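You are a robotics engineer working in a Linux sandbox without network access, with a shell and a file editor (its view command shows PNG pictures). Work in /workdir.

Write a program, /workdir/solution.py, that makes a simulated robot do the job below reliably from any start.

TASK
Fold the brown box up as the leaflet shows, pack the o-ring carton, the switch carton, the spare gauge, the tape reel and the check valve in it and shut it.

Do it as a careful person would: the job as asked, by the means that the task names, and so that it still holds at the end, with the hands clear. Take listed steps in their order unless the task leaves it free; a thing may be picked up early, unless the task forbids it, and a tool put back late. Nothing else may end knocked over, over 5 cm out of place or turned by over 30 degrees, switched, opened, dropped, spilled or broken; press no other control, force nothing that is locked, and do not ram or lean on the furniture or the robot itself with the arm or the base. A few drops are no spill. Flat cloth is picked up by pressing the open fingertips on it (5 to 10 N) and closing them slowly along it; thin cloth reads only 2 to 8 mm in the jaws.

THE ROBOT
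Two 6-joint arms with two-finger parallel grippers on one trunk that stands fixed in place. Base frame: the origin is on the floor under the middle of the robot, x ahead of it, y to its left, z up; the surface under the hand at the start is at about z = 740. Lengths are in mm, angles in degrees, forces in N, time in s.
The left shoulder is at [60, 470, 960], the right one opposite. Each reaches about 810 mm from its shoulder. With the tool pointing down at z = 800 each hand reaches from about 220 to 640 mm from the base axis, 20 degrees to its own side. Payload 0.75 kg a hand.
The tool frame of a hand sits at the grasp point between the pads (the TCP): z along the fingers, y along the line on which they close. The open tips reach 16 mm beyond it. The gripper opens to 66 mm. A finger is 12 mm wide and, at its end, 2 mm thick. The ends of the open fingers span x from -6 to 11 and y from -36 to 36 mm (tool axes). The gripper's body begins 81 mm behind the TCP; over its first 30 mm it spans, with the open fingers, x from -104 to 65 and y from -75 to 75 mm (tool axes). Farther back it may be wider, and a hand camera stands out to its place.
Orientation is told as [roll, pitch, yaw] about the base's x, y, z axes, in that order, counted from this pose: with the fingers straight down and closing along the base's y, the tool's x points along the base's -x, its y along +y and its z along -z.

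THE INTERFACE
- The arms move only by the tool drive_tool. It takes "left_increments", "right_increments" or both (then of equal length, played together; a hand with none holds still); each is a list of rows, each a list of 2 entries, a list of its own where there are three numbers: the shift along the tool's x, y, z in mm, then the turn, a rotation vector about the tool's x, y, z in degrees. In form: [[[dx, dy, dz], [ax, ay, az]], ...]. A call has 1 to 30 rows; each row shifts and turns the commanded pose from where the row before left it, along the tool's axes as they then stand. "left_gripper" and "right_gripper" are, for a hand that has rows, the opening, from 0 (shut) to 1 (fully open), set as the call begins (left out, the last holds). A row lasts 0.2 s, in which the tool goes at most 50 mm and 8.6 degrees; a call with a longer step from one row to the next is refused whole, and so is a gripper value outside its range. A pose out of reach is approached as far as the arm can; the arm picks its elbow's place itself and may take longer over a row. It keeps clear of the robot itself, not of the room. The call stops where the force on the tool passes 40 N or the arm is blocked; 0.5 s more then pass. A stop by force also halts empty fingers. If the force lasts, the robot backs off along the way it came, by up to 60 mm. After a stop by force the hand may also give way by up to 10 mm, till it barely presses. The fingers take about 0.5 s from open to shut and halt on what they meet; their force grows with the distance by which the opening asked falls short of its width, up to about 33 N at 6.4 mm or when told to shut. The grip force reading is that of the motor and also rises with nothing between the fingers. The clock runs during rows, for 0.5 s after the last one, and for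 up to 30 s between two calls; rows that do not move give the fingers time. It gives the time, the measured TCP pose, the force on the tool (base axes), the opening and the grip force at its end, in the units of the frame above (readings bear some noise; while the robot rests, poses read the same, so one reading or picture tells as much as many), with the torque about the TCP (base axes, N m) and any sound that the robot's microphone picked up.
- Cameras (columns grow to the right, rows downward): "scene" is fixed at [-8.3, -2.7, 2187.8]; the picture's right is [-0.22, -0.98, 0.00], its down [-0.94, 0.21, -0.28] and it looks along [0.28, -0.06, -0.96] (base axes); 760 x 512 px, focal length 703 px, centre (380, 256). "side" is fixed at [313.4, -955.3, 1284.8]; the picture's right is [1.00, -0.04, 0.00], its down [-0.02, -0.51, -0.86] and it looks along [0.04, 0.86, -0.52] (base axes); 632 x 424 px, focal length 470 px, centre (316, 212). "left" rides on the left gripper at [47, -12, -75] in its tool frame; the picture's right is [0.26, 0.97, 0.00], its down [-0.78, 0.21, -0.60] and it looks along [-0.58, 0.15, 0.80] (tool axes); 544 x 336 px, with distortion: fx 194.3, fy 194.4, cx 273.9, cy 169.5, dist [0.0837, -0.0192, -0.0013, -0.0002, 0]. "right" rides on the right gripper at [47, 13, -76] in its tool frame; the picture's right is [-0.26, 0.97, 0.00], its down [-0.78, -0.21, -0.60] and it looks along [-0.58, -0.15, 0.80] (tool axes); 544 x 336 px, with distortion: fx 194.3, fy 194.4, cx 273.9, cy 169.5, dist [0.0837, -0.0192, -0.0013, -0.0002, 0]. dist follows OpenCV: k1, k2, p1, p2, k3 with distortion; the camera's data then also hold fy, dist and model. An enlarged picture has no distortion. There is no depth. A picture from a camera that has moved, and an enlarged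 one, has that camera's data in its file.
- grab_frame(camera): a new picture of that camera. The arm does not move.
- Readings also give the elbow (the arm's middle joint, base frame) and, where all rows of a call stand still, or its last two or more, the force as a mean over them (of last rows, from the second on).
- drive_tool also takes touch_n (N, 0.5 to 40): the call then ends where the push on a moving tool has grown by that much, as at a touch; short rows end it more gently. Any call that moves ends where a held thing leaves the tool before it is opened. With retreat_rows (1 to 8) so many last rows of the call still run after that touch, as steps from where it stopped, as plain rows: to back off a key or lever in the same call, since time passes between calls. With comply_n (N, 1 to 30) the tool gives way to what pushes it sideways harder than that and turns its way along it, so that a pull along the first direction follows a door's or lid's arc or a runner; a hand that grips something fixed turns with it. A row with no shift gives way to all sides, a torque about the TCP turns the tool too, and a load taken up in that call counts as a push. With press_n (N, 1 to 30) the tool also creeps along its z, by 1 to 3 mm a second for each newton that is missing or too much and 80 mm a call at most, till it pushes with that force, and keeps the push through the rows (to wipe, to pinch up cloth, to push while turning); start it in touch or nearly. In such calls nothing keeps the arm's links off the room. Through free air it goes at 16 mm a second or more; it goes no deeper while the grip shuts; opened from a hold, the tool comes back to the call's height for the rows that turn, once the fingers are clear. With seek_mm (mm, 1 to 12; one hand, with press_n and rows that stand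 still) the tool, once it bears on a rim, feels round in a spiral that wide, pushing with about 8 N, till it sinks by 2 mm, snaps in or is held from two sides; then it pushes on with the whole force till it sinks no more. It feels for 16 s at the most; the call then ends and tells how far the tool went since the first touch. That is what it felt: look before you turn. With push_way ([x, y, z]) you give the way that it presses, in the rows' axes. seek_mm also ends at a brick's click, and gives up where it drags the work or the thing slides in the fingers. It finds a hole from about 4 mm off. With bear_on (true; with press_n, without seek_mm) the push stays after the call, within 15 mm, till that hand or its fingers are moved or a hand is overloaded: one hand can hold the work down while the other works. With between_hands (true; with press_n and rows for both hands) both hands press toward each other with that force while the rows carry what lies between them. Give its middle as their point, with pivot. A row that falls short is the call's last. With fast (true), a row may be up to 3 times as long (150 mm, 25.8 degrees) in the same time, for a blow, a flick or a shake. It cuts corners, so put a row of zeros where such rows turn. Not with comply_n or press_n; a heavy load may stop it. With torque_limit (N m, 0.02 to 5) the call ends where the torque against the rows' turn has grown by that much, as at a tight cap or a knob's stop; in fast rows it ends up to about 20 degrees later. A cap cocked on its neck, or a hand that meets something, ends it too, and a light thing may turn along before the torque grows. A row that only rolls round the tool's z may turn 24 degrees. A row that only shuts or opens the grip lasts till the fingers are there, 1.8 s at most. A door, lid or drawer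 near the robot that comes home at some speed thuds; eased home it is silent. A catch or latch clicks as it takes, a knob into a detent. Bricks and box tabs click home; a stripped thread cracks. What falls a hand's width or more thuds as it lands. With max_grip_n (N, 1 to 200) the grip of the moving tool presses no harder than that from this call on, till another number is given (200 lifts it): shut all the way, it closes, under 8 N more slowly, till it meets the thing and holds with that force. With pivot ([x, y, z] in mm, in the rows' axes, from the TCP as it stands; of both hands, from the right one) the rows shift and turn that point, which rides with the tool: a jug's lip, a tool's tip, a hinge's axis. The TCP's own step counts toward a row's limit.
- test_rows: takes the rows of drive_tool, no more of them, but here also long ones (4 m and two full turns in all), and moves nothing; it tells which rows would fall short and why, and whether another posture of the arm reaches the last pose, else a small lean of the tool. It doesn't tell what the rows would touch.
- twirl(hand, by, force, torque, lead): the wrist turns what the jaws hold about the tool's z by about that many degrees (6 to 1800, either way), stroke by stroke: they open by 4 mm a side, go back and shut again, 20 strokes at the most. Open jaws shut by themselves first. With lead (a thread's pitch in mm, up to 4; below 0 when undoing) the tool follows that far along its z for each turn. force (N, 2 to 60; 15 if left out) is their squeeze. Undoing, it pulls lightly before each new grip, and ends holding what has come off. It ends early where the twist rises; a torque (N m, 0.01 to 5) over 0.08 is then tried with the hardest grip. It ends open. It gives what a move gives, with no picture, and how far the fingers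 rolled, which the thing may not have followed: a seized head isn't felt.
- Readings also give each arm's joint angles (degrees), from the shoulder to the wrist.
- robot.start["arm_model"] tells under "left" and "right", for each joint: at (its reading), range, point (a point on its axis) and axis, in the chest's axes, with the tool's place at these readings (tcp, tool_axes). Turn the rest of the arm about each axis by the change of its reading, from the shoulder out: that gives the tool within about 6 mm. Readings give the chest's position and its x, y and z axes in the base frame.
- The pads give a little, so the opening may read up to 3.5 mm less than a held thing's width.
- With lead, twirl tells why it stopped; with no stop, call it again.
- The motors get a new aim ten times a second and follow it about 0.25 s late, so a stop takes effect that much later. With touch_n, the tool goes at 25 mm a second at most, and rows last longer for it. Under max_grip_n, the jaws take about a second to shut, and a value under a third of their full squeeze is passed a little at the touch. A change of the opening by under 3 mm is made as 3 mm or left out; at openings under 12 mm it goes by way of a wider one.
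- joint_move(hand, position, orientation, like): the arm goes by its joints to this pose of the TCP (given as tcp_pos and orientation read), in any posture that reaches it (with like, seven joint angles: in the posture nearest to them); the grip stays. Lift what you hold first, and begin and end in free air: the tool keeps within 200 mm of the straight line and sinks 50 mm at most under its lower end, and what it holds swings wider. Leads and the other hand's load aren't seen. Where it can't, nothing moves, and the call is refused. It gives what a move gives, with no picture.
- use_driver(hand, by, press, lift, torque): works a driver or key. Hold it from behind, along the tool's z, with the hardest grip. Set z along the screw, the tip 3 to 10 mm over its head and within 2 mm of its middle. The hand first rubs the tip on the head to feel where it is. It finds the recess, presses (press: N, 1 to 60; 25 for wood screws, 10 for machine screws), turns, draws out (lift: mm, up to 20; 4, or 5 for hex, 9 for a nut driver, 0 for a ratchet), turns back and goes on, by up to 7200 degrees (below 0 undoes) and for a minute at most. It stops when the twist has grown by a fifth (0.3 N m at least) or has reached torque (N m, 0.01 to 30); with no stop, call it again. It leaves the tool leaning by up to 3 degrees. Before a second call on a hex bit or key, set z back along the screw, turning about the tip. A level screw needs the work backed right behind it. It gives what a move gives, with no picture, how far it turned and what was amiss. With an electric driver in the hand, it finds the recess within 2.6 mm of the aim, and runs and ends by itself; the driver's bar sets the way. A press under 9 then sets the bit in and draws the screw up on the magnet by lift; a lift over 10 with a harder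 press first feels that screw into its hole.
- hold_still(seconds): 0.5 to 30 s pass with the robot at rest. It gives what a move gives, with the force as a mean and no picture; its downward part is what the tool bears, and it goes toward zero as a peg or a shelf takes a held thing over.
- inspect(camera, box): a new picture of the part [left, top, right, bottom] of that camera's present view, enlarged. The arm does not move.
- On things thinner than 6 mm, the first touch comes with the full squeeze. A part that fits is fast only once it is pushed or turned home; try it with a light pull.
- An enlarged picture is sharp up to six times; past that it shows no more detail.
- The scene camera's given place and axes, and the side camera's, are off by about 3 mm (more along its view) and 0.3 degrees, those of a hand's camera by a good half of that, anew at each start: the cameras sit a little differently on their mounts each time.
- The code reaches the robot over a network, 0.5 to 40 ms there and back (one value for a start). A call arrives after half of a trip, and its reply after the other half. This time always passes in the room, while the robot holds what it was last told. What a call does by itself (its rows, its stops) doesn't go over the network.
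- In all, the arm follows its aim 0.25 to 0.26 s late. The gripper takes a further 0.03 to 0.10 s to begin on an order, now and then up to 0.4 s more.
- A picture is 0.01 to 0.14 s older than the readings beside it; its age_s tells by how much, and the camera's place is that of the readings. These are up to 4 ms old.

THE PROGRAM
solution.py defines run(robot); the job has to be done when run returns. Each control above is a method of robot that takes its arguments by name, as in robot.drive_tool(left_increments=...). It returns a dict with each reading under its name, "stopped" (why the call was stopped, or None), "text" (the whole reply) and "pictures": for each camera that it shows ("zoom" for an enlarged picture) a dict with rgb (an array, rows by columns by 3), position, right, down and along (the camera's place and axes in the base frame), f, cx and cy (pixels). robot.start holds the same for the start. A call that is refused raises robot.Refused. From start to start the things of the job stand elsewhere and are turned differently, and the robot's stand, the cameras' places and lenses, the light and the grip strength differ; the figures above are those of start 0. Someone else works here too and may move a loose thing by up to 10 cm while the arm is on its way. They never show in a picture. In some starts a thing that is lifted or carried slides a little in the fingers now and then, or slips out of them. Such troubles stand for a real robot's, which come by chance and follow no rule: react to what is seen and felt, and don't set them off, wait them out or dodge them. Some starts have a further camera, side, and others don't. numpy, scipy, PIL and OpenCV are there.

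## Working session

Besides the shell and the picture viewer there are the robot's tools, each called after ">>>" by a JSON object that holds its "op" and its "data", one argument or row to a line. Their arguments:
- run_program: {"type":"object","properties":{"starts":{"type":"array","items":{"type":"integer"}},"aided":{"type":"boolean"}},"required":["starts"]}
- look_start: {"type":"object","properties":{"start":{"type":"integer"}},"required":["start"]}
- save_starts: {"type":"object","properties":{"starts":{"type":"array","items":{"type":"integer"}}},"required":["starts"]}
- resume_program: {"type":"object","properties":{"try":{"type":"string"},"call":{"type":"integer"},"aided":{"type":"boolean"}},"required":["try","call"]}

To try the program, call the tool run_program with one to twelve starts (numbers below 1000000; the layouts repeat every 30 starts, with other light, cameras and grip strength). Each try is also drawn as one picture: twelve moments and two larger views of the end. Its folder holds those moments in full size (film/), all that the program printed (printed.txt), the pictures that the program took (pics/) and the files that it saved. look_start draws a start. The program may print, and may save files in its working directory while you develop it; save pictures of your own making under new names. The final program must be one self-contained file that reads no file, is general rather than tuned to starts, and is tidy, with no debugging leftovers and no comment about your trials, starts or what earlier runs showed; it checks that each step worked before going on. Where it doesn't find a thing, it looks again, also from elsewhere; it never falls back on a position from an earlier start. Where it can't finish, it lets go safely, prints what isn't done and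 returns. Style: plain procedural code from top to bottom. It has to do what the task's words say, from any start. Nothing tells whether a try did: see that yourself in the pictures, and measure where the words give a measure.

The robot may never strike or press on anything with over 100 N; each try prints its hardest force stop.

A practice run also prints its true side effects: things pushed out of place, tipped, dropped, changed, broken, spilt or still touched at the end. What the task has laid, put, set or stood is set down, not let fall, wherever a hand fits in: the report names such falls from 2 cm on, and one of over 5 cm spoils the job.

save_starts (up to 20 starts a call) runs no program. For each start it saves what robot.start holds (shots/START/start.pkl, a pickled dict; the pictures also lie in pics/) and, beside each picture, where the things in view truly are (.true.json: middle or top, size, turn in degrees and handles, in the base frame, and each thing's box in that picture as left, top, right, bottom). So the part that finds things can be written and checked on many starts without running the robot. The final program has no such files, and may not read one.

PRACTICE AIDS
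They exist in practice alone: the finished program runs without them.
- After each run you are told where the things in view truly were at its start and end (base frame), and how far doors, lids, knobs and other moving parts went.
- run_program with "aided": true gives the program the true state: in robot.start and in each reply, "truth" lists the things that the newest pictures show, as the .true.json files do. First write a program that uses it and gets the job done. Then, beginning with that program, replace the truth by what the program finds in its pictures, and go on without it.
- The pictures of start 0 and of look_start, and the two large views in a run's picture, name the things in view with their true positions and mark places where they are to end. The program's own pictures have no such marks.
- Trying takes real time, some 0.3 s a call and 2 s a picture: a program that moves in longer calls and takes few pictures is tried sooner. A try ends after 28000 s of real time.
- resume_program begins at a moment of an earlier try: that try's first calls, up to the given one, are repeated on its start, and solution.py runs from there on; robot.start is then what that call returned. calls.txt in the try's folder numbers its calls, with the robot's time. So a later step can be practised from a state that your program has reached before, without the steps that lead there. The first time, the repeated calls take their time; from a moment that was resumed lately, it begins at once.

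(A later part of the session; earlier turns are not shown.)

```bash
cd /workdir; ls; wc -l core.py box.py plan.py see.py find.py ops.py pack.py lid.py main.py dev.py; cat main.py dev.py
```

```text
box.py
boxpose.json
calres.pkl
core.py
dev.py
find.py
geo_fit.py
idfit.py
lib.py
lid.py
main.py
mont.py
o1.txt
o2.txt
ops.py
ops_pinch_old.py
ops_sweep_old.py
pack.py
pics
plan.py
runs
see.py
shots
solution.py
start0
t1.py
t10.py
t11.py
t12.py
t2.py
t3.py
t4.py
t5.py
t6.py
t7.py
t8.py
t9.py
tools.py
v
  235 core.py
  231 box.py
   91 plan.py
  245 see.py
  164 find.py
  404 ops.py
  121 pack.py
  138 lid.py
  191 main.py
  112 dev.py
 1932 total


def facing():
    """1 where the lid lies to the robot's right, -1 where it lies to its left."""
    return -np.sign(np.cos(np.radians(S.box["yaw"])))


def pair(name):
    """The far and the near one of two like panels."""
    return (name + "-", name + "+")[::int(facing())]


def station(name=None):
    """Where the box is best worked on: in the middle, or off to one side for its long creases."""
    x, y = max(372, S.table.front + 76), 10
    if name and name[:-1] in ("side", "wing"):
        x, y = 405, 110
        if name == pair(name[:-1])[1] and not started(name):
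            x, y = max(408, S.table.front + 125 + WIDTH[name]), 90
    return x, y * facing(), 90 + 90 * facing()


def work_zone():
    """The part of the table that the box is going to cover."""
    names = [None, *pair("side"), *pair("wing")]
    return footprint([S.box] + [{**S.box, **dict(zip(POSE, station(name)))} for name in names])


def clear_table():
    """Put aside the things that lie where the box is to be worked on."""
    for _ in range(12):
        find_things()
        zone = work_zone()
        close = [name for name, place in S.things.items() if (zone[:, :2] @ place[:2] + zone[:, 2]).max() < 62]
        if not close:
            return
        plans = {name: plan_carry(name, free_places(name, zone), False) for name in close}
        name = min(close, key=lambda name: plans[name][0])
        attempt(carry, name, plans[name], 40)
    raise Trouble("things lie in the way")


def bring(goal, plan):
    """Drag the box to a station, unless a plan for the next step is good enough where it lies."""
    for tries in range(4):
        off = abs(wrap(np.array([S.box[name] for name in POSE]) - goal))
        if (off < (30, 50, 7)).all() and plan()[0] < (4, 5, 7, 10)[tries] + 3 * (off < (7, 12, 2)).all():
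            return
        clear_table()
        attempt(drag, *goal)
        look_over()


def retreat():
    """Let go of whatever is held, and draw both hands off the work."""
    for hand in HANDS:
        for _ in range(3):
            p, R, _ = S.arm[hand].goal
            try:
                if p[2] < 900:
                    move(hand, (p, R, REST), grip=min(66, opening(hand) + 8) if opening(hand) > 1 else 0, max_grip_n=200)
                    move(hand, p - 25 * R[:, 2], p - 25 * R[:, 2] + 50 * UP, pace=10)
                break
            except Trouble as trouble:
                print("While drawing back:", trouble)


def attempt(action, *arguments):
    """Do one action; where it is stopped, draw back so that it can be tried in another way."""
    try:
        action(*arguments)
        S.setbacks = 0
    except Trouble as trouble:
        print(f"{action.__name__} was stopped: {trouble}")
        S.setbacks += 1
        retreat()


def start_panel(name):
    """Pinch a panel till it stands off the table."""
    for _ in range(8):
        if started(name):
            return
        bring(station(name), lambda: plan_pinch(name))
        attempt(pinch, name)
        look_over()
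    raise Trouble(f"the {name} panel does not come off the table")


def raise_panel(name, far, least):
    """Bend a panel so far, again and again, till it rests at the least angle that will do."""
    for _ in range(7):
        if S.box[name] >= least:
            return
        start_panel(name)
        bring(station(name), lambda: plan_bend(name, {name: far}))
        attempt(bend, name, {name: far})
        look_over(*(family(name) if S.box[name] > 45 else []))
    raise Trouble(f"the {name} panel does not stay up")


def turn_ear(name):
    """Turn an ear in till it rests square."""
    for _ in range(7):
        if S.box[name] >= 86:
            return
        if S.box[name] < 55:
            bring(station(), lambda: plan_ear(name, 150))
            attempt(fold_ear, name, 150)
        else:
            bring(station(), lambda: plan_squeeze(name))
            attempt(squeeze_ear, name)
        look_over(PANELS[name][0], name)
    raise Trouble(f"the {name} does not stay in")


def raise_sides():
    clear_table()
    far, near = pair("side")
    start_panel(near)
    for name in (far, near):
        raise_panel(name, 166, 84)


def turn_ears():
    for names in zip(pair("front ear"), pair("back ear")):
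        for name in names:
            turn_ear(name)


def lock_front():
    """Roll the front wall over the ears till its tabs are heard to go home."""
    for _ in range(4):
        start_panel("inner")
        bring(station(), plan_roll)
        S.clicks = 0
        attempt(roll_front)
        look_over("front")
        if S.clicks >= 2:
            return
        raise Trouble("no click")
    raise Trouble("the tabs of the front wall are not home")


def raise_lid_edges():
    far, near = pair("wing")
    start_panel(near)
    for name, reach, least in ((far, 170, 87), (near, 170, 87), ("flap", 115, 52)):
        raise_panel(name, reach, least)


def packed(name):
    """Whether a thing was last seen inside the box's walls."""
    if name not in S.things:
        return False
    local = (body(name, *S.things[name]) - box_point(0, 0)) @ rot_z(np.radians(S.box["yaw"]))
    return abs(local[:, 0]).max() < 94 and -73 < local[:, 1].min() and local[:, 1].max() < 86


def pack():
    """Put the things in the box one by one, till all are seen to lie in it."""
    bring(station(), plan_lid)
    for _ in range(16):
        find_things()
        loose = [name for name in THINGS if name in S.things and not packed(name)]
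        if all(packed(name) for name in THINGS):
            return
        if loose:
            plan = plan_carry(loose[0], box_places(loose[0]), True)
            if plan[0] > 5:
                aside = plan_carry(loose[0], free_places(loose[0], work_zone()), False)
                plan = min(plan, aside, key=lambda plan: plan[0])
            attempt(carry, loose[0], plan, 72)
        look_over()
    raise Trouble("not in the box: " + ", ".join(name for name in THINGS if not packed(name)))


def shut():
    """Lift the lid, bring it over and see that it stays shut."""
    S.things = {}
    for _ in range(6):
        attempt(lift_lid if S.box["back"] + S.box["lid"] < 10 else shut_lid)
        look_over("back", "lid", "flap")
        if S.box["back"] > 80 and S.box["back"] + S.box["lid"] > 172:
            return
    raise Trouble("the lid does not stay shut")


STEPS = [("finding the blank", calibrate), ("raising the sides", raise_sides), ("turning the ears in", turn_ears),
         ("locking the front wall", lock_front), ("creasing the lid's wings and flap", raise_lid_edges),
         ("packing", pack), ("shutting the lid", shut)]
import pickle,json,time
np.set_printoptions(precision=1,suppress=True,linewidth=170)
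TR={}
def heard(r):
    for t in r.get('truth',[]): TR[t['name']]=t
    for l in r['text'].split('\n'):
        if not l.startswith(('time_s','left_','right_','chest','left joints allow','right joints allow','taken','stops so far')) and 'times;' not in l: print('  !!',l[:200])
SHORT={'right side':'side+','left side':'side-','right front ear':'front ear+','left front ear':'front ear-','right back ear':'back ear+','left back ear':'back ear-','front wall':'front','wall top':'rim','inner wall':'inner','back wall':'back','lid':'lid','lid flap':'flap','right lid wing':'wing+','left lid wing':'wing-'}
AB=lambda n:''.join(w[0] for w in n[:-1].split()).upper()+n[-1] if n[-1] in '+-' else n
def true_angles(): return {SHORT[n[10:]]:t['now'] for n,t in TR.items() if 'now' in t}
LAST={}
def angles():
    ta=true_angles(); b=TR.get('brown box'); r=' '.join('%s=%.0f'%(AB(n),a) for n,a in ta.items() if abs(a-LAST.get(n,0))>.9); LAST.update({n:a for n,a in ta.items() if abs(a-LAST.get(n,0))>.9})
    if b:
        v=np.r_[b['centre'],b['yaw']]
        if abs(wrap(v-LAST.get('b',0))).max()>.9: LAST['b']=v; r+=' box %s'%v
    return r
def show(h,tag=''):
    p,R=where(h); b=TR.get('brown box',{}); g=S.arm[h].goal
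    print(tag,h[0],'d',p-g[0],'rot',np.degrees(rotvec(R@g[1].T)),'F',np.array(S.reply.get(h+'_mean force',S.reply[h+'_contact_force'])),'w',S.reply[h+'_gripper_width'],S.reply[h+'_grasp_force'],'|',angles())
def proj(pic,P):
    D=np.asarray(P,float)-np.asarray(pic['position']); z=D@pic['along']
    return pic['cx']+pic['f']*(D@pic['right'])/z,pic['cy']+pic['f']*(D@pic['down'])/z
CAMS={}
def zoom(cam,P,half):
    if cam not in CAMS: CAMS[cam]=S.robot.start['pictures'].get(cam) or S.robot.grab_frame(camera=cam)['pictures'][cam]
    pic=CAMS[cam]; P=np.array(P,float); u,v=proj(pic,P); w=pic['f']*half/np.linalg.norm(P-pic['position']); H,W=pic['rgb'].shape[:2]
    r=S.robot.inspect(camera=cam,box=[int(max(0,u-w)),int(max(0,v-w*.67)),int(min(W,u+w)),int(min(H,v+w*.67))]); heard(r)
    return r['pictures']['zoom']
NS=[0]
SNAPS=False
def snap(tag,half=170,hand=None,force=False):
    if not (SNAPS or force) or 'side' not in S.robot.start['pictures'] and 'side' not in CAMS: return show(hand,tag) if hand else None
    NS[0]+=1; im=np.ascontiguousarray(zoom('side',(S.arm[hand].goal[0]+box_point(0,0,30))/2 if hand else box_point(0,0,30),half)['rgb'][...,::-1]); im=cv2.resize(im,(600,400),interpolation=cv2.INTER_AREA)
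    cv2.putText(im,tag,(4,18),0,.6,(0,0,255),2); cv2.imwrite('snap%02d.png'%NS[0],im)
    if hand: show(hand,tag)
    else: print(tag,angles())
def overlay(view,camera,box,reach=3,scale=None):
    scale=scale or (2 if view.picture['rgb'].shape[1]<600 else 1)
    im=view.picture['rgb'].copy(); im[np.isnan(view.card),2]+=40
    im=cv2.resize(im,None,fx=scale,fy=scale,interpolation=cv2.INTER_CUBIC); poses=placed(box)
    for name,(R,t) in poses.items():
        P=np.c_[np.array(PANELS[name][3],float),np.zeros(len(PANELS[name][3]))]; P[:,2]=1.5*np.sign((camera[1]-t)@R[:,2])
        P=np.concatenate([np.linspace(a,b,14) for a,b in zip(P,np.roll(P,-1,0))])@R.T+t
        ok=((P-camera[1])@camera[0][:,2]>20)&(first_hit(poses,camera[1],P,name)>.97)
        px=(project(view.picture,camera,P)+.5)*scale-.5
        for a,b,o,o2 in zip(px,px[1:],ok,ok[1:]):
            if o and o2 and abs(a).max()<5000 and abs(b).max()<5000: cv2.line(im,tuple((a*16).astype(int)),tuple((b*16).astype(int)),(0,255,0),1,cv2.LINE_AA,4)
    for name,local,px,n in find_edges(view,camera,poses,reach):
        for p in px: cv2.circle(im,tuple(((p+.5)*scale-.5).round().astype(int)),1,(255,0,0),-1)
    return im
def sheet(ims,cols,name='v/a.png',width=None):
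    if width: ims=[cv2.resize(i,(width,int(i.shape[0]*width/i.shape[1])),interpolation=cv2.INTER_AREA) for i in ims]
    h=max(i.shape[0] for i in ims); w=max(i.shape[1] for i in ims); out=np.zeros((h*-(-len(ims)//cols),w*cols,3),np.uint8)
    for k,i in enumerate(ims): out[k//cols*h:k//cols*h+i.shape[0],k%cols*w:k%cols*w+i.shape[1]]=i
    cv2.imwrite(name,out[...,::-1])
NV=[0]
def seen(views,cameras,slack=None,agree=None):
    NV[0]+=1; pickle.dump((S.box,true_angles(),[(v.hand,c) for v,c in zip(views,cameras)],S.robot.n),open('look%02d.pkl'%NV[0],'wb')); sheet([overlay(v,c,S.box) for v,c in zip(views,cameras)],min(3,len(views)),'look%02d.jpg'%NV[0],660)
    b=TR.get('brown box'); ta=true_angles()
    if b: print('look%02d'%NV[0],''.join((v.hand or 's')[0] for v in views),sum(agree.values()) if agree else '',np.concatenate([np.zeros(0)]+[k for v,k in zip(views,slack.reshape(-1,6)) if v.hand]) if slack is not None else '','err',np.array([S.box['x']-b['centre'][0],S.box['y']-b['centre'][1],wrap(S.box['yaw']-b['yaw'])]),' '.join('%s=%.0f(%.0f)'%(AB(n),S.box[n],ta.get(n,0)) for n in list(PANELS)[1:] if abs(S.box[n]-ta.get(n,0))>3.5))
TIMES={}
def times(): print('TIME',{k:(v[0],round(v[1]),v[2]) for k,v in TIMES.items()},'cpu %.0f'%time.process_time())
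class Counted:
    def __init__(s,robot,n=0): s.r,s.n,s.start,s.Refused=robot,n,robot.start,robot.Refused
    def __getattr__(s,k):
        def f(**a):
            t=time.time(); r=getattr(s.r,k)(**a); s.n+=1
            e=TIMES.setdefault(k+a.get('camera','')[:1],[0,0,0]); e[0]+=1; e[1]+=time.time()-t; e[2]+=len(a.get('left_increments') or a.get('right_increments') or []); return r
        return f
def save(tag):
    d=dict(vars(S)); r=d.pop('robot'); pickle.dump((d,TR,CAMS,r.n),open(f'state_{tag}.pkl','wb')); print('== saved',tag,'at call',r.n)
def load(robot,run,tag):
    d,t,c,n=pickle.load(open(f'/workdir/runs/{run}/state_{tag}.pkl','rb')); vars(S).update(d); TR.update(t); CAMS.update(c); S.robot=Counted(robot,n); S.clicks=0; S.setbacks=0; S.chance=np.random.default_rng(1); angles()

def true_place(n):
    t=TR[n]; c=np.array(t['centre'][:2],float); yaw=t['yaw']
    if n=='spare gauge': c=c+7.5*rot_z(np.radians(yaw))[:2,1]; yaw-=90
    return (*c,yaw)
def true_things(): S.things={n:true_place(n) for n in THINGS if n in TR}
def seen_things():
    if TR: print('things',' '.join('%s %s%s'%(n[:2],np.array(S.things[n]).round().astype(int),(np.array(S.things[n][:2])-true_place(n)[:2]).round().astype(int) if n in TR else '') if n in S.things else n[:2]+' MISSING' for n in THINGS))
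def note(*a): print(*a)
def why(hand,poses):
    solved=[inverse(hand,p,R) for p,R,_ in poses]; q=np.array([s[0] for s in solved])
    c=np.vstack([p+(lambda c:c[c[:,2]<-1])(hand_solid(w)[1])@R.T for p,R,w in poses])
    return 'span %.0f lift %.0f pitch %.0f..%.0f r4 %.0f..%.0f r6 %.0f..%.0f jump %.0f plat %.0f tab %.0f'%(max(s[1] for s in solved),q[:,1].max(),q[:,4].min(),q[:,4].max(),q[:,3].min(),q[:,3].max(),q[:,5].min(),q[:,5].max(),abs(np.diff(q,axis=0)).max(),np.maximum(c[:,0]-175,c[:,2]-855).min(),c[:,2].min()-TABLE)

def play(robot,first=0,last=99,run=None,tag=None):
    import traceback
    if run: load(robot,run,tag or 's%d'%(first-1))
    else: S.reply=robot.start; note_mounts(robot.start); heard(robot.start); begin(Counted(robot))
    t0=time.time()
    for k,(what,step) in list(enumerate(STEPS))[first:last+1]:
        try: step()
        except Exception as e:
            print(traceback.format_exc(limit=-3)); print('FAILED',what,e); save('f%d'%k); snap('fail',220,force=True); return
        print('#### done',what,'t=%.0f real %.0f'%(S.reply['time_s'],time.time()-t0),' '.join('%s=%.0f'%(AB(n),a) for n,a in true_angles().items() if abs(a)>1)); save('s%d'%k)
    times(); print('END',' '.join('%s=%.0f'%(AB(n),a) for n,a in true_angles().items() if abs(a)>1))

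def probe(hand,name,tag):
    keep=(dict(S.box),S.offset[hand].copy(),S.arm[hand].goal); pr=globals()['print']; globals()['print']=lambda *a:None
    S.box[name]=S.box[name] or .01
    def tips():
        p,R=where(hand); point,out,up,along=crease(name); y=R[:,1]*np.sign(R[:,1]@out)*opening(hand)/2
        return np.array([[(p+k*y-point)@out,(p+k*y)[2]-TABLE] for k in (-1,1)]).ravel()
    a=tips(); fit_box([hand_view(hand)],{'x':6,'y':6,'yaw':2,name:3},(14,10,6,4,3)); b=tips(); globals()['print']=pr
    print('   probe',tag,'look%02d'%NV[0],'read',a,'seen',b,'angle %.1f'%S.box[name]); show(hand,'   '+tag); S.box,S.offset[hand],S.arm[hand].goal=keep
say=print
def print(*a):
    with open('log.txt','a') as f: say(*a,file=f)
    if str(a[0]).startswith(('FAILED','END')): say(*a)
```

```bash
cd /workdir; cat core.py ops.py
```

```text
import re
from types import SimpleNamespace

import cv2
import numpy as np
from scipy.optimize import least_squares
from scipy.spatial import ConvexHull, cKDTree
from scipy.spatial.transform import Rotation

HANDS = ("left", "right")
SHOULDER = {"left": np.array([60.0, 470.0, 960.0]), "right": np.array([60.0, -470.0, 960.0])}
SENSE = {"left": -1.0, "right": 1.0}
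DOWN = np.diag([-1.0, 1.0, -1.0])
TIP = np.array([2.5, 0.0, 16.0])
UP = np.array([0.0, 0.0, 1.0])
STIFFNESS = np.array([43.0, 265.0, 227.0, 10.4, 37.0, 10.4])
TABLE = 740.0

S = SimpleNamespace()


class Trouble(Exception):
    """A step that cannot be finished."""


def unit(v):
    v = np.asarray(v, float)
    return v / np.linalg.norm(v)


def turn(axis, degrees):
    return cv2.Rodrigues(np.asarray(axis, float) * np.radians(degrees))[0]


def rot_y(a):
    c, s = np.cos(a), np.sin(a)
    return np.array([[c, 0, s], [0, 1, 0], [-s, 0, c]])


def rot_z(a):
    c, s = np.cos(a), np.sin(a)
    return np.array([[c, -s, 0], [s, c, 0], [0, 0, 1]])


def rotvec(R):
    return Rotation.from_matrix(R).as_rotvec()


def wrap(degrees):
    return (degrees + 180.0) % 360.0 - 180.0


def frame(z, y):
    """Tool axes with the fingers along z, closing as nearly as may be along y."""
    z = unit(z)
    y = np.asarray(y, float)
    y = unit(y - (y @ z) * z)
    return np.column_stack([np.cross(y, z), y, z])


def lean(azimuth, tilt, roll=0.0):
    """Tool axes with the fingers leaning from straight down toward an azimuth."""
    a, t, r = np.radians([azimuth, tilt, roll])
    return rot_z(a) @ rot_y(-t) @ DOWN @ rot_z(r)


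def forward(hand, q):
    """Fingertip pose, and the elbow's and wrist's places, at these joint angles."""
    a = np.radians(q)
    waist = rot_z(SENSE[hand] * a[0])
    fore = waist @ rot_y(a[1] + a[2])
    R = fore @ rot_z(SENSE[hand] * a[3]) @ rot_y(a[4]) @ rot_z(SENSE[hand] * a[5])
    elbow = SHOULDER[hand] + waist @ rot_y(a[1]) @ [59.5, 0.0, 300.0]
    wrist = elbow + 300.0 * fore[:, 2]
    return wrist + 200.0 * R[:, 2] + R @ TIP, R, elbow, wrist


def inverse(hand, p, R):
    """Joint angles for a fingertip pose, elbow up; also the shoulder-to-wrist span."""
    w = p - R @ TIP - 200.0 * R[:, 2] - SHOULDER[hand]
    azimuth, span = np.arctan2(w[1], w[0]), np.linalg.norm(w)
    upper, kink = np.hypot(300.0, 59.5), np.arctan2(59.5, 300.0)
    bend = np.arccos(np.clip((span**2 - upper**2 - 300.0**2) / (600.0 * upper), -1, 1))
    lift = np.arctan2(np.hypot(w[0], w[1]), w[2]) - kink
    lift -= np.arctan2(300.0 * np.sin(bend), upper + 300.0 * np.cos(bend))
    M = (rot_z(azimuth) @ rot_y(lift + bend + kink)).T @ R
    s = SENSE[hand]
    q = [s * azimuth, lift, bend + kink, s * np.arctan2(M[1, 2], M[0, 2]),
         np.arccos(np.clip(M[2, 2], -1, 1)), s * np.arctan2(M[2, 1], -M[2, 0])]
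    return np.degrees(q), span


def sag_and_play(q):
    """How far each joint rests from its aim under gravity, and its friction's dead band."""
    a = np.radians(q)
    fore = np.sin(a[1] + a[2])
    hand = fore * np.cos(a[4]) + np.cos(a[1] + a[2]) * np.sin(a[4]) * np.cos(a[3])
    lift = 0.87 * np.sin(a[1]) + 0.95 * fore + 0.15 * hand - 0.12
    sag = np.array([0, lift, 0.37 * fore + 0.16 * hand + 0.25, 0, 0, 0])
    return sag, np.array([0.24, 0.25 + 0.38 * lift, 0.4, 0.09, 0.06, 0.28])


def give(hand, q, force):
    """The joints' deflection (degrees) at which the fingertip pushes with this force."""
    p = forward(hand, q)[0]
    levers = np.array([forward(hand, q + 0.01 * e)[0] - p for e in np.eye(6)])
    return np.degrees(levers @ force / np.radians(0.01) / 1000.0 / STIFFNESS)


def read_joints(hand):
    R = Rotation.from_euler("xyz", S.reply[hand + "_orientation"], degrees=True).as_matrix() @ DOWN
    return inverse(hand, np.array(S.reply[hand + "_tcp_pos"]) + R @ TIP, R)[0]


def true_pose(hand, q):
    return forward(hand, q + S.offset[hand])[:2]


def joints_for(hand, p, R):
    return inverse(hand, p, R)[0] - S.offset[hand]


def where(hand):
    """Where the fingertips are now."""
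    return true_pose(hand, read_joints(hand))


def take_over(hand):
    """Start steering a hand from where it is, by giving it a command that is known exactly."""
    q = read_joints(hand)
    p, R = forward(hand, q - sag_and_play(q)[0])[:2]
    try:
        S.reply = S.robot.joint_move(hand=hand, position=(p - R @ TIP).tolist(),
                                     orientation=Rotation.from_matrix(R @ DOWN).as_euler("xyz", degrees=True).tolist())
        heard(S.reply)
    except S.robot.Refused as refusal:
        print(f"The {hand} hand goes on from its reading: {refusal}")
    q = read_joints(hand)
    S.arm[hand] = SimpleNamespace(command=(p, R), wish=q, way=np.zeros(6), trim=np.zeros(6),
                                  goal=(*true_pose(hand, q), np.zeros(3)))


def begin(robot):
    S.robot, S.reply, S.arm, S.clicks, S.setbacks, S.chance = robot, robot.start, {}, 0, 0, np.random.default_rng(1)
    S.offset = {hand: np.zeros(6) for hand in HANDS}
    for hand in HANDS:
        take_over(hand)


def line(start, end, pace):
    """Steps (place, axes, push), one for each row, on the straight way between two steps."""
    spin = rotvec(end[1] @ start[1].T)
    n = int(np.ceil(max(1, np.linalg.norm(end[0] - start[0]) / pace,
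                        np.linalg.norm(end[2] - start[2]) / 2.5,
                        np.degrees(np.linalg.norm(spin)) / min(6.0, 0.6 * pace + 1.0))))
    return [(start[0] + (end[0] - start[0]) * k / n, cv2.Rodrigues(spin * k / n)[0] @ start[1],
             start[2] + (end[2] - start[2]) * k / n) for k in range(1, n + 1)]


def route(hand, points, pace=25.0):
    """Steps from the hand's goal through points: (place, axes, push); None keeps what was."""
    steps = [S.arm[hand].goal]
    for point in points:
        point = (point + (None, None))[:3] if isinstance(point, tuple) else (point, None, None)
        end = tuple(old if new is None else np.asarray(new, float) for old, new in zip(steps[-1], point))
        steps += line(steps[-1], end, pace)
    return steps[1:]


def row_for(hand, step):
    """The row that brings the hand to its next step, allowing for sag and friction."""
    arm = S.arm[hand]
    q = joints_for(hand, step[0], step[1])
    wish = q + give(hand, q, step[2]) if step[2].any() else q
    arm.way = np.clip(arm.way + (wish - arm.wish) / 0.05, -1, 1)
    sag, play = sag_and_play(q)
    p, R = forward(hand, wish - sag + play * arm.way + arm.trim)[:2]
    p0, R0 = arm.command
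    arm.command, arm.wish, arm.goal = (p, R), wish, step
    return [(R0.T @ (p - R @ TIP - p0 + R0 @ TIP)).tolist(), np.degrees(rotvec(R0.T @ R)).tolist()]


def drive(paths, grips=None, wait=2, **options):
    """Play steps for one hand or both; grips are openings in mm."""
    count, losses = max(len(path) for path in paths.values()) + wait, 0
    paths = {hand: path or [S.arm[hand].goal] for hand, path in paths.items()}
    while count > 0:
        paths = {hand: path + path[-1:] * (count - len(path)) for hand, path in paths.items()}
        goals = {hand: [S.arm[hand].goal] for hand in HANDS}
        call = {hand + "_increments": [row_for(hand, step) for step in path[:30]] for hand, path in paths.items()}
        call.update({hand + "_gripper": opening / 66.0 for hand, opening in (grips or {}).items()})
        S.reply = S.robot.drive_tool(**call, **options)
        heard(S.reply)
        S.clicks += S.reply["text"].count("click")
        stopped = S.reply["stopped"] or ("a pose is out of reach" if "out of reach" in S.reply["text"] else "")
        if not stopped:
            paths, count = {hand: path[30:] for hand, path in paths.items()}, count - 30
            continue
        for hand in HANDS:
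            take_over(hand)
        losses += 1
        if "left the tool" not in stopped or losses > 4:
            raise Trouble(stopped)
        row = min(int(re.search(r"\d+", stopped).group()), count) - 1
        paths = {**goals, **{hand: path[row:] for hand, path in paths.items()}}
        paths = {hand: line(S.arm[hand].goal, path[0], 25.0) + path[1:] for hand, path in paths.items()}
        count = max(len(path) for path in paths.values()) + 1


def heard(reply):
    pass


def move(hand, *points, pace=25.0, grip=None, wait=2, **options):
    drive({hand: route(hand, points, pace)}, None if grip is None else {hand: grip}, wait, **options)


def swing(hand, pose, pace=5.0):
    """Poses on the way that the joints take to a pose."""
    a, b = joints_for(hand, *S.arm[hand].goal[:2]), joints_for(hand, *pose)
    n = int(np.ceil(max(1, np.max(np.abs(b - a) / np.array([0.6, 0.6, 0.8, 1, 0.8, 1])) / pace)))
    poses = [true_pose(hand, a + (b - a) * k / n) for k in range(1, n)] + [pose]
    return route(hand, poses, 36.0)


def settle(hand, within=0.8, tries=2):
    """In free air, take up what the hand still lacks of its goal."""
    arm = S.arm[hand]
    for _ in range(tries):
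        if np.linalg.norm(where(hand)[0] - arm.goal[0]) < within:
            return
        q = read_joints(hand)
        arm.trim += np.clip(arm.wish - q, -1.5, 1.5)
        arm.wish = q
        drive({hand: [arm.goal]})


SHIFTS = {"side+": (-70, -35, 0, 35, 70), "side-": (-70, -35, 0, 35, 70), "inner": (-22, 0, 22),
          "wing+": (-45, -20, 10), "wing-": (-10, 20, 45), "flap": (-50, 0, 50)}
WIDTH = {"side+": 52.9, "side-": 52.9, "inner": 51.2, "wing+": 44.5, "wing-": 44.5, "flap": 44.5}
REST = np.zeros(3)


def sprung(angle):
    """Where a crease comes to rest after being bent this far."""
    return max(0.0, 0.58 * angle - 8)


def crease(name, shift=0.0):
    """A point on a crease, so far along it from the panel's middle; the ways out, up and along."""
    parent, point, way, _ = PANELS[name]
    R, t = placed(S.box)[parent]
    out, middle = np.array([*way, 0.0]), GRIDS[name].mean(0)
    along = np.cross(out, UP)
    place = np.array([*point, 0.0])
    return R @ (place + along * ((middle - place) @ along + shift)) + t, R @ out, R[:, 2], R @ along


def raised(pose, height=55.0):
    return (pose[0] + height * UP, *pose[1:])


def slants(shifts):
    """Ways for either hand to stand across a crease, each with how much it is disliked."""
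    return [((slant / 45) ** 2 + (shift / 90) ** 2, hand, shift, slant, flip)
            for hand in HANDS for shift in shifts for slant in range(-35, 36, 7) for flip in (1, -1)]


def others_than(name):
    return card_points(S.box, [n for n in PANELS if n not in family(name)]), 0, 12


def go(poses, grips=None):
    """Bring hands from where they wait to poses over the work."""
    drive({hand: swing(hand, raised(pose, 40)[:2]) + line((pose[0] + 40 * UP, pose[1], REST), (*pose[:2], REST), 20)
           for hand, pose in poses.items()}, {hand: pose[2] for hand, pose in poses.items()}, wait=3)


def pinch_pose(name, shift, slant, flip, angle, width):
    """One fingertip just inside a crease, the other beyond the panel's edge and turned up by an angle."""
    point, out, up, along = crease(name, shift)
    tip = point - 7 * out + (1.5 + 5 * abs(np.sin(np.radians(slant)))) * up
    T = turn(along, angle)
    return tip + T @ out * width / 2, T @ frame(turn(out, slant) @ -up, flip * out), width


def plan_pinch(name):
    def poses(hand, *way):
        flat = pinch_pose(name, *way, -2.6, 66)
        return [raised(flat), flat] + [pinch_pose(name, *way, angle, 55) for angle in (23, 46)]
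    point, out = crease(name)[:2]
    overhang = shortfall(point[0] + out[0] * (WIDTH[name] + 7) - S.table.front, 3, 10)
    options = [((slant / 10) ** 2 + (shift / 150) ** 2 + overhang, hand, shift, slant, flip) for hand in HANDS
               for shift in SHIFTS[name] for slant in (-12, -8, -4, 0, 4, 8, 12) for flip in (1, -1)]
    return ranked(options, poses, [around(), others_than(name)])[0]


def pinch(name):
    """Start a flat panel: pinch it between its edge and its crease, and roll it up."""
    cost, (hand, *way) = plan_pinch(name)
    note("pinch", name, round(cost, 2), hand, way)

    def at(angle, width, push):
        return (*pinch_pose(name, *way, angle, width)[:2], -push * UP)
    span = min(66, WIDTH[name] + 14)
    flat = -np.degrees(3 / span)
    go({hand: raised(pinch_pose(name, *way, flat, span), 30)})
    look_close(hand, low=name)
    if started(name):
        return
    move(hand, raised(at(flat, span, 0), 6), pace=8)
    settle(hand)
    move(hand, at(flat, span, 0), at(flat, span, 16), at(flat, span - 2, 16), pace=4)
    show(hand, "pressed")
    push = np.clip(36 - S.reply[hand + "_contact_force"][2], 16, 27)
    move(hand, at(flat, span - 3, push), wait=0)
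    drive({hand: [at(flat, WIDTH[name] + 7, push)] * 6}, {hand: 30}, max_grip_n=11)
    width = opening(hand)
    show(hand, "shut %.0f" % push)
    if width > WIDTH[name] - 6:
        push = np.clip(push + 20 - S.reply[hand + "_contact_force"][2], 14, 27)
        move(hand, *[at(angle, width - angle / 12, push) for angle in np.linspace(0, 46, 16)], pace=6, max_grip_n=9)
        show(hand, "rolled %.0f" % push)
        if opening(hand) > WIDTH[name] - 12:
            S.box[name] = sprung(46)
    p = S.arm[hand].goal[0]
    move(hand, (p + 3 * UP, None, REST), grip=min(66, opening(hand) + 6), pace=6, wait=0)
    move(hand, p + 10 * UP, p + 60 * UP, grip=66, pace=12, wait=0)


def started(name):
    """Whether a panel stands far enough off the table for a fingertip to get under it."""
    return S.box[name] > (6 if name == "inner" else 13)


def hold_pose(hand, x, y, veer, tilt, roll):
    """Shut fingers standing on the card at a place given in the box's axes."""
    p = box_point(x, y, 3 + 3 * np.sin(np.radians(tilt)))
    away = p - SHOULDER[hand]
    return p, lean(np.degrees(np.arctan2(away[1], away[0])) + veer, tilt, roll), 0


def stands(hand, places):
    """Ways for a hand to stand on these places, each with how much it is disliked."""
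    return [((tilt / 60) ** 2 + (veer / 80) ** 2, hand, x, y, veer, tilt, roll) for x, y in places
            if box_point(x, y)[0] > S.table.front + 12 for veer in (-40, -20, 0, 20, 40) for tilt in (15, 25, 35, 45) for roll in (-90, 0, 90)]


def plan_hold(hand, places, card, partner):
    """How a hand can hold the box down, clear of the card and of the other hand."""
    def poses(*option):
        return [raised(hold_pose(*option)), hold_pose(*option)]
    return ranked(stands(hand, places), poses, [around(), (card, 2, 12), (hand_points(partner), 25, 60)])[0]


def plan_pair(options, poses_of, obstacles, places, card):
    """The best way for one hand to work while the other holds the box down."""
    ways, pairs = ranked(options, poses_of, obstacles), []
    for hand in HANDS:
        for cost, way in [w for w in ways if w[1][0] == hand][:3]:
            more, hold = plan_hold(other(hand), places, card, poses_of(*way))
            pairs.append((cost + more, way, hold))
    return min(pairs, key=lambda pair: pair[0])


def hold_down(hold, force):
    hand, (p, R, _) = hold[0], hold_pose(*hold)
    move(hand, (p + 8 * UP, R), pace=12, wait=0)
    move(hand, p, (p, R, -force * UP), pace=4)


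def let_go(hand):
    p = S.arm[hand].goal[0]
    move(hand, (p, None, REST), p + 8 * UP, p + 60 * UP, pace=12, wait=0)


def between(goal, k):
    """The box, part of the way from how it is to a goal."""
    return {**S.box, **{name: S.box[name] + k * (value - S.box[name]) for name, value in goal.items()}}


def drag(x, y, yaw):
    """Slide the box over the table under the fingertips of both hands."""
    goal = {"x": x, "y": y, "yaw": S.box["yaw"] + wrap(yaw - S.box["yaw"])}
    front = HANDS[int(np.cos(np.radians(S.box["yaw"])) > 0)]

    def spot(k, place):
        R, t = placed(between(goal, k))["base"]
        return R @ [*place, 0] + t

    def poses(hand, *hold):
        p, R, _ = hold_pose(hand, *hold)
        return [(p + spot(k, hold[:2]) - spot(0, hold[:2]) + z * UP, R, 0) for k, z in ((0, 55), (0, 0), (0.5, 0), (1, 0))]
    holds = {}
    for hand, places in ((front, [(0, -30)]), (other(front), [(0, 190)])):
        holds[hand] = ranked(stands(hand, places), poses, [around(), (card_points(S.box), 2, 12)])[0][1]
    note("drag", goal, holds)
    go({hand: raised(hold_pose(*hold), 40) for hand, hold in holds.items()})
    paths = {}
    for hand, hold in holds.items():
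        p, R, _ = hold_pose(*hold)
        way = [p + spot(k, hold[1:3]) - spot(0, hold[1:3]) for k in np.linspace(0, 1, 21)]
        paths[hand] = [(p, R, -6 * UP)] + [(b, R, 2.8 * unit(b - a) - 6 * UP) for a, b in zip(way, way[1:])]
    drive({hand: route(hand, [path[0][0] + 6 * UP], 12) for hand, path in paths.items()}, wait=0)
    drive({hand: route(hand, [path[0][0], path[0]], 4) for hand, path in paths.items()}, wait=1)
    drive({hand: route(hand, path[1:], 30) for hand, path in paths.items()})
    drive({hand: route(hand, [(path[-1][0], None, REST), path[-1][0] + 8 * UP, path[-1][0] + 60 * UP], 12) for hand, path in paths.items()}, wait=0)
    S.box.update(goal)


def bend_pose(name, box, shift, slant, flip, lap):
    """The outer finger behind a panel of the box as it would stand, lapping the panel's edge."""
    _, point, way, _ = PANELS[name]
    R, t = placed(box)[name]
    way, middle = np.array([*way, 0.0]), GRIDS[name].mean(0)
    along, out = np.cross(way, UP), placed(box)["base"][0] @ way
    edge = R @ (np.array([*point, -1.5]) + along * (middle @ along + shift) + WIDTH[name] * way) + t
    tip = edge - lap * (UP if R @ way @ out > 0 else R @ way)
    tip[2] = max(tip[2], TABLE + 4) + 5 * abs(np.sin(np.radians(slant)))
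    return tip - 33 * out, frame(turn(out, slant) @ -UP, flip * out), 66


def plan_bend(name, goal):
    root = next(iter(goal))
    states = [between(goal, k) for k in np.linspace(0, 1, 5)]
    card = np.vstack([card_points(box) for box in states])
    y0 = 0 if PANELS[root][0] == "base" else 215
    places = [(x, y0 + y) for x in (-60, 0, 60) for y in (-60, 60)]

    def poses(hand, *way):
        path = [bend_pose(name, box, *way, 10) for box in states]
        return [raised(path[0])] + path
    return plan_pair(slants(SHIFTS[name]), poses, [around(), others_than(root)], places, card)


def bend(name, goal):
    """With the box held down, push a panel by its edge till the creases stand at the goal's angles."""
    cost, (hand, *way), hold = plan_bend(name, goal)
    note("bend", name, round(cost, 2), hand, way, hold)
    root = next(iter(goal))
    go({hand: raised(bend_pose(name, S.box, *way, 0), 25), hold[0]: raised(hold_pose(*hold), 60)})
    look_close(hand, low=name)
    if not started(name):
        return
    hold_down(hold, 15)
    hinge, out, _, along = crease(root)

    def at(k, lap, effort=1.0):
        box = between(goal, k)
        p, R, _ = bend_pose(name, box, *way, lap)
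        arm = p + 33 * out - hinge
        arm -= (arm @ along) * along
        push = (1.0 * box[root] + 15) * np.cross(along, arm) / (arm @ arm) - 2.2 * max(0.0, unit(arm) @ out) * out
        return p, R, effort * push
    lap = min(14, bend_pose(name, S.box, 0, 0, 1, 0)[0][2] - TABLE - 3)
    p, R, _ = at(0, lap)
    move(hand, (p + 7 * out + 25 * UP, R), p + 7 * out, pace=8)
    move(hand, at(0, lap, 0), *[at(k, lap) for k in np.linspace(0, 0.5, 16)], pace=4)
    move(hand, *[at(k, lap) for k in np.linspace(0.5, 1, 16)], pace=4)
    high = np.inf
    for _ in range(4):
        p, R, push = S.arm[hand].goal
        before, high = high, where(hand)[0][2] - p[2]
        show(hand, "press %.1f" % push[2])
        if high < 1 or push[2] < -22 or before - 0.8 < high < 6:
            break
        move(hand, (p, R, push - min(7.0, 2.5 * high) * UP))
    move(hand, *[at(k, lap, max(0.0, 2.5 * k - 1.5)) for k in np.linspace(1, 0.35, 10)], pace=8, wait=0)
    move(hand, S.arm[hand].goal[0] + 5 * out, S.arm[hand].goal[0] + 5 * out + 50 * UP, pace=12, wait=0)
    let_go(hold[0])
    S.box.update({crease: sprung(angle) for crease, angle in goal.items()})


def ear_pose(name, hand, veer, tilt, flip, angle, width):
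    """Fingers astride an ear that stands at an angle, leaning along it away from their shoulder."""
    side = PANELS[name][0]
    sx, sy = np.sign(GRIDS[name].mean(0)[:2])
    R, t = placed({**S.box, name: angle, side: 90})[name]
    p = R @ [sx * 132, sy * (83.25 + 46), 0] + t
    across = placed({**S.box, name: max(angle, -15), side: 90})[name][0][:, 2]
    away = p - SHOULDER[hand]
    z = lean(np.degrees(np.arctan2(away[1], away[0])) + veer, tilt)[:, 2]
    return p, frame(z - (z @ across) * across, flip * across), width


def plan_ear(name, far):
    def poses(*way):
        first = ear_pose(name, *way, S.box[name], 36)
        return [raised(first), first] + [ear_pose(name, *way, angle, 11) for angle in np.linspace(max(S.box[name], -15), far, 9)]
    options = [((tilt / 30) ** 2, hand, veer, tilt, flip) for hand in HANDS
               for veer, tilt in [(0, 0)] + [(v, t) for v in (-40, 0, 40) for t in (12, 24)] for flip in (1, -1)]
    card = np.vstack([card_points({**S.box, name: angle}) for angle in (S.box[name], 60, 120)])
    return plan_pair(options, poses, [around(), others_than(PANELS[name][0])], [(x, y) for x in (-55, 0, 55) for y in (-55, 0, 55)], card)


def fold_ear(name, far):
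    """With the box held down, take an ear between the fingers and turn it well past square so that it stays."""
    cost, way, hold = plan_ear(name, far)
    hand, side = way[0], PANELS[name][0]
    note("ear", name, round(cost, 2), way, hold)

    def at(angle, effort):
        return (*ear_pose(name, *way, angle, 0)[:2], effort * placed({**S.box, name: angle})[name][0][:, 2])
    lie = crease(side)[1] * 45 * np.cos(np.radians(S.box[side]))
    p, R, _ = at(S.box[name], 0)
    go({hand: (p + lie + 50 * UP, R, 36), hold[0]: raised(hold_pose(*hold), 70)})
    look_close(hand)
    hold_down(hold, 12)
    p, R, _ = at(S.box[name], 0)
    first = max(S.box[name], -15)
    move(hand, (p + lie + 25 * UP, R), p + lie, at(first, 0), pace=8, wait=1)
    move(hand, grip=5.5, wait=7)
    show(hand, "forked")
    move(hand, *[at(angle, np.clip(angle / 150, 0.2, 0.5)) for angle in np.linspace(first, far, 26)], pace=8)
    snap("far", 150, hand)
    move(hand, *[at(angle, 0) for angle in np.linspace(far, 88, 12)], pace=8, wait=0)
    p = S.arm[hand].goal[0]
    move(hand, grip=16, wait=2)
    move(hand, p + 6 * UP, p + 60 * UP, pace=12, wait=0)
    let_go(hold[0])
    S.box.update({name: sprung(far), side: 90.0})


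def squeeze_pose(name, tilt, flip, angle, gap):
    """One finger behind an ear that stands at an angle, the other so far outside the side wall."""
    sx, sy = np.sign(GRIDS[name].mean(0)[:2])
    inside, along = 47 * np.sin(np.radians(angle)) + 1.5, 47 * np.cos(np.radians(angle))
    width, across = min(66, inside + 1.5 + gap), unit(box_point(1, 0) - box_point(0, 0))
    p = box_point(sx * (101.5 - inside + width / 2), sy * (83.25 + along + 10 + max(0.0, -sy * tilt) / 4), 32)
    return p, turn(across, -tilt) @ frame(-UP, flip * across), width


def plan_squeeze(name):
    def poses(hand, *way):
        path = [squeeze_pose(name, *way, angle, gap) for angle, gap in ((50, 20), (120, 20), (175, 0))]
        return [raised(path[0])] + path
    options = [((tilt / 25) ** 2, hand, tilt, flip) for hand in HANDS for tilt in range(-24, 25, 8) for flip in (1, -1)]
    card = np.vstack([card_points({**S.box, name: angle}) for angle in (90, 130)])
    return plan_pair(options, poses, [around(), others_than(PANELS[name][0])], [(x, y) for x in (-55, 0, 55) for y in (-55, 0, 55)], card)


def squeeze_ear(name):
    """With the box held down, squeeze an ear flat against its side wall, so that it comes to rest square."""
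    cost, (hand, *way), hold = plan_squeeze(name)
    note("squeeze", name, round(cost, 2), hand, way, hold)
    first = S.box[name] - 25
    go({hand: raised(squeeze_pose(name, *way, first, 30), 50), hold[0]: raised(hold_pose(*hold), 70)})
    look_close(hand)
    hold_down(hold, 12)
    move(hand, *[squeeze_pose(name, *way, angle, 30)[:2] for angle in np.linspace(first, 120, 8)], pace=8, wait=0)
    for angle, gap in ((128, 16), (136, 11), (145, 7), (154, 4), (164, 2), (178, 0), (165, 0), (152, 0), (138, 0), (120, 0), (85, 2)):
        p, R, width = squeeze_pose(name, *way, angle, gap)
        move(hand, (p, R), pace=5, grip=width, wait=7 if width < 12 else 1, max_grip_n=10)
        if angle in (145, 178, 120):
            snap(str(angle), 150, hand)
    move(hand, squeeze_pose(name, *way, 75, 12)[0], grip=squeeze_pose(name, *way, 75, 12)[2], pace=5)
    let_go(hand)
    let_go(hold[0])
    S.box[name] = 93.0


# How the front wall rolls: its own angle, that of each of the two creases above it, and the hand's tilt.
ROLL = np.array([(0, 8, 40), (20, 12, 40), (58, 19, 40), (88, 28, 40), (91, 48, 38), (91, 66, 18), (91, 78, 0)], float)


def roll_state(k):
    front, upper, tilt = (np.interp(k, range(len(ROLL)), column) for column in ROLL.T)
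    lead = max(0.0, 1 - k / 2) * S.box["inner"] / 2
    return {**S.box, "front": front, "rim": upper - lead, "inner": upper + lead}, tilt


def roll_pose(shift, slant, flip, k, width=None):
    """The inner finger on the inner wall's outer face and, without a width, the outer one behind the front wall."""
    box, tilt = roll_state(k)
    R, t = placed(box)["inner"]
    hinge, out, _, along = crease("front")
    T, wall = turn(along, -tilt), -R[:, 1]
    back = turn(along, 22 - tilt) @ UP
    edge = R @ [shift, -197.5, -1.5] + t
    tip = edge - 15 * back + 2 * T @ out if np.cross(wall, back) @ along > 0 else edge - np.interp(k, (3, 4, 6), (15, 18, 13)) * wall
    tip -= back * min(0.0, tip[2] - TABLE - 3)
    if width is None:
        inward = placed(box)["front"][0][:, 2]
        width = min(60.0, 6 - ((tip - hinge) @ inward + 1.5) / (T @ out @ inward))
    return tip + T @ out * width / 2, T @ frame(turn(out, slant) @ -UP, flip * out), width, R[:, 2]


def plan_roll():
    def poses(hand, *way):
        path = [roll_pose(*way, k, width)[:3] for k, width in ((0, 0), (1, 0), (2, 60), (3, 60), (4, None), (5, None), (6, None))]
        return [raised(path[0])] + path
    card = np.vstack([card_points(roll_state(k)[0]) for k in (0, 3, 4)])
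    options = [((slant / 12) ** 2 + (shift / 60) ** 2, hand, shift, slant, flip)
               for hand in HANDS for shift in (-20, 0, 20) for slant in (-12, -6, 0, 6, 12) for flip in (1, -1)]
    return plan_pair(options, poses, [around(), others_than("front")], [(x, y) for x in (-40, 0, 40) for y in (30, 60)], card)


def roll_front():
    """With the box held down, raise the front wall, roll the inner wall over the ears and squeeze its tabs home."""
    cost, (hand, *way), hold = plan_roll()
    note("roll", round(cost, 2), hand, way, hold)
    out = crease("front")[1]

    def at(k, width, effort=1.0):
        p, R, _, push = roll_pose(*way, k, width)
        return p, R, effort * (1.0 * push - 2.0 * max(0.0, 1 - k / 2) * out)
    p, R, _ = at(0, 0)
    go({hand: (p + 10 * out + 40 * UP, R, 0), hold[0]: raised(hold_pose(*hold), 70)})
    look_close(hand, low="inner")
    if not started("inner"):
        return
    hold_down(hold, 15)
    p, R, _ = at(0, 0)
    move(hand, (p + 10 * out + 20 * UP, R), p + 10 * out, pace=8)
    move(hand, at(0, 0, 0), *[at(k, 0) for k in np.linspace(0, 1.6, 20)], pace=4)
    for k, width in ((1.7, 15), (1.8, 30), (1.9, 45), (2, 60)):
        move(hand, at(k, width), pace=8, grip=width, wait=1)
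    snap("open", 150, hand)
    move(hand, *[at(k, 60) for k in np.linspace(2, 3, 16)], pace=5)
    snap("3", 150, hand)
    for k in (3.3, 3.6, 4, 4.33, 4.67, 5, 5.33, 5.67, 6):
        move(hand, at(k, None, 0.5), pace=4, grip=roll_pose(*way, k)[2], wait=1)
        if k in (4, 5, 6):
            snap(str(k), 150, hand)
    p, R, _ = at(6, None)
    p[2] = TABLE + 8
    move(hand, (p + 2 * out, R, -3 * UP), pace=4, grip=roll_pose(*way, 6)[2] + 8)
    snap("low", 150, hand)
    p += out * ((crease("front")[0] - 3.4 * out - p) @ out)
    move(hand, (p, None, REST), pace=3, grip=0, wait=7, max_grip_n=200)
    snap("shut", 150, hand)
    move(hand, p, p, p + 65 * UP, pace=10, grip=30, wait=0)
    rim = box_point(0, -81.5, 57)
    move(hand, rim + 12 * UP, grip=0, wait=5)
    move(hand, rim, (rim, None, -26 * UP), pace=3)
    show(hand, "rim")
    let_go(hand)
    let_go(hold[0])
    S.box.update({name: 90.0 for name in ("front", "rim", "inner", "side+", "side-", "front ear+", "front ear-")})
```

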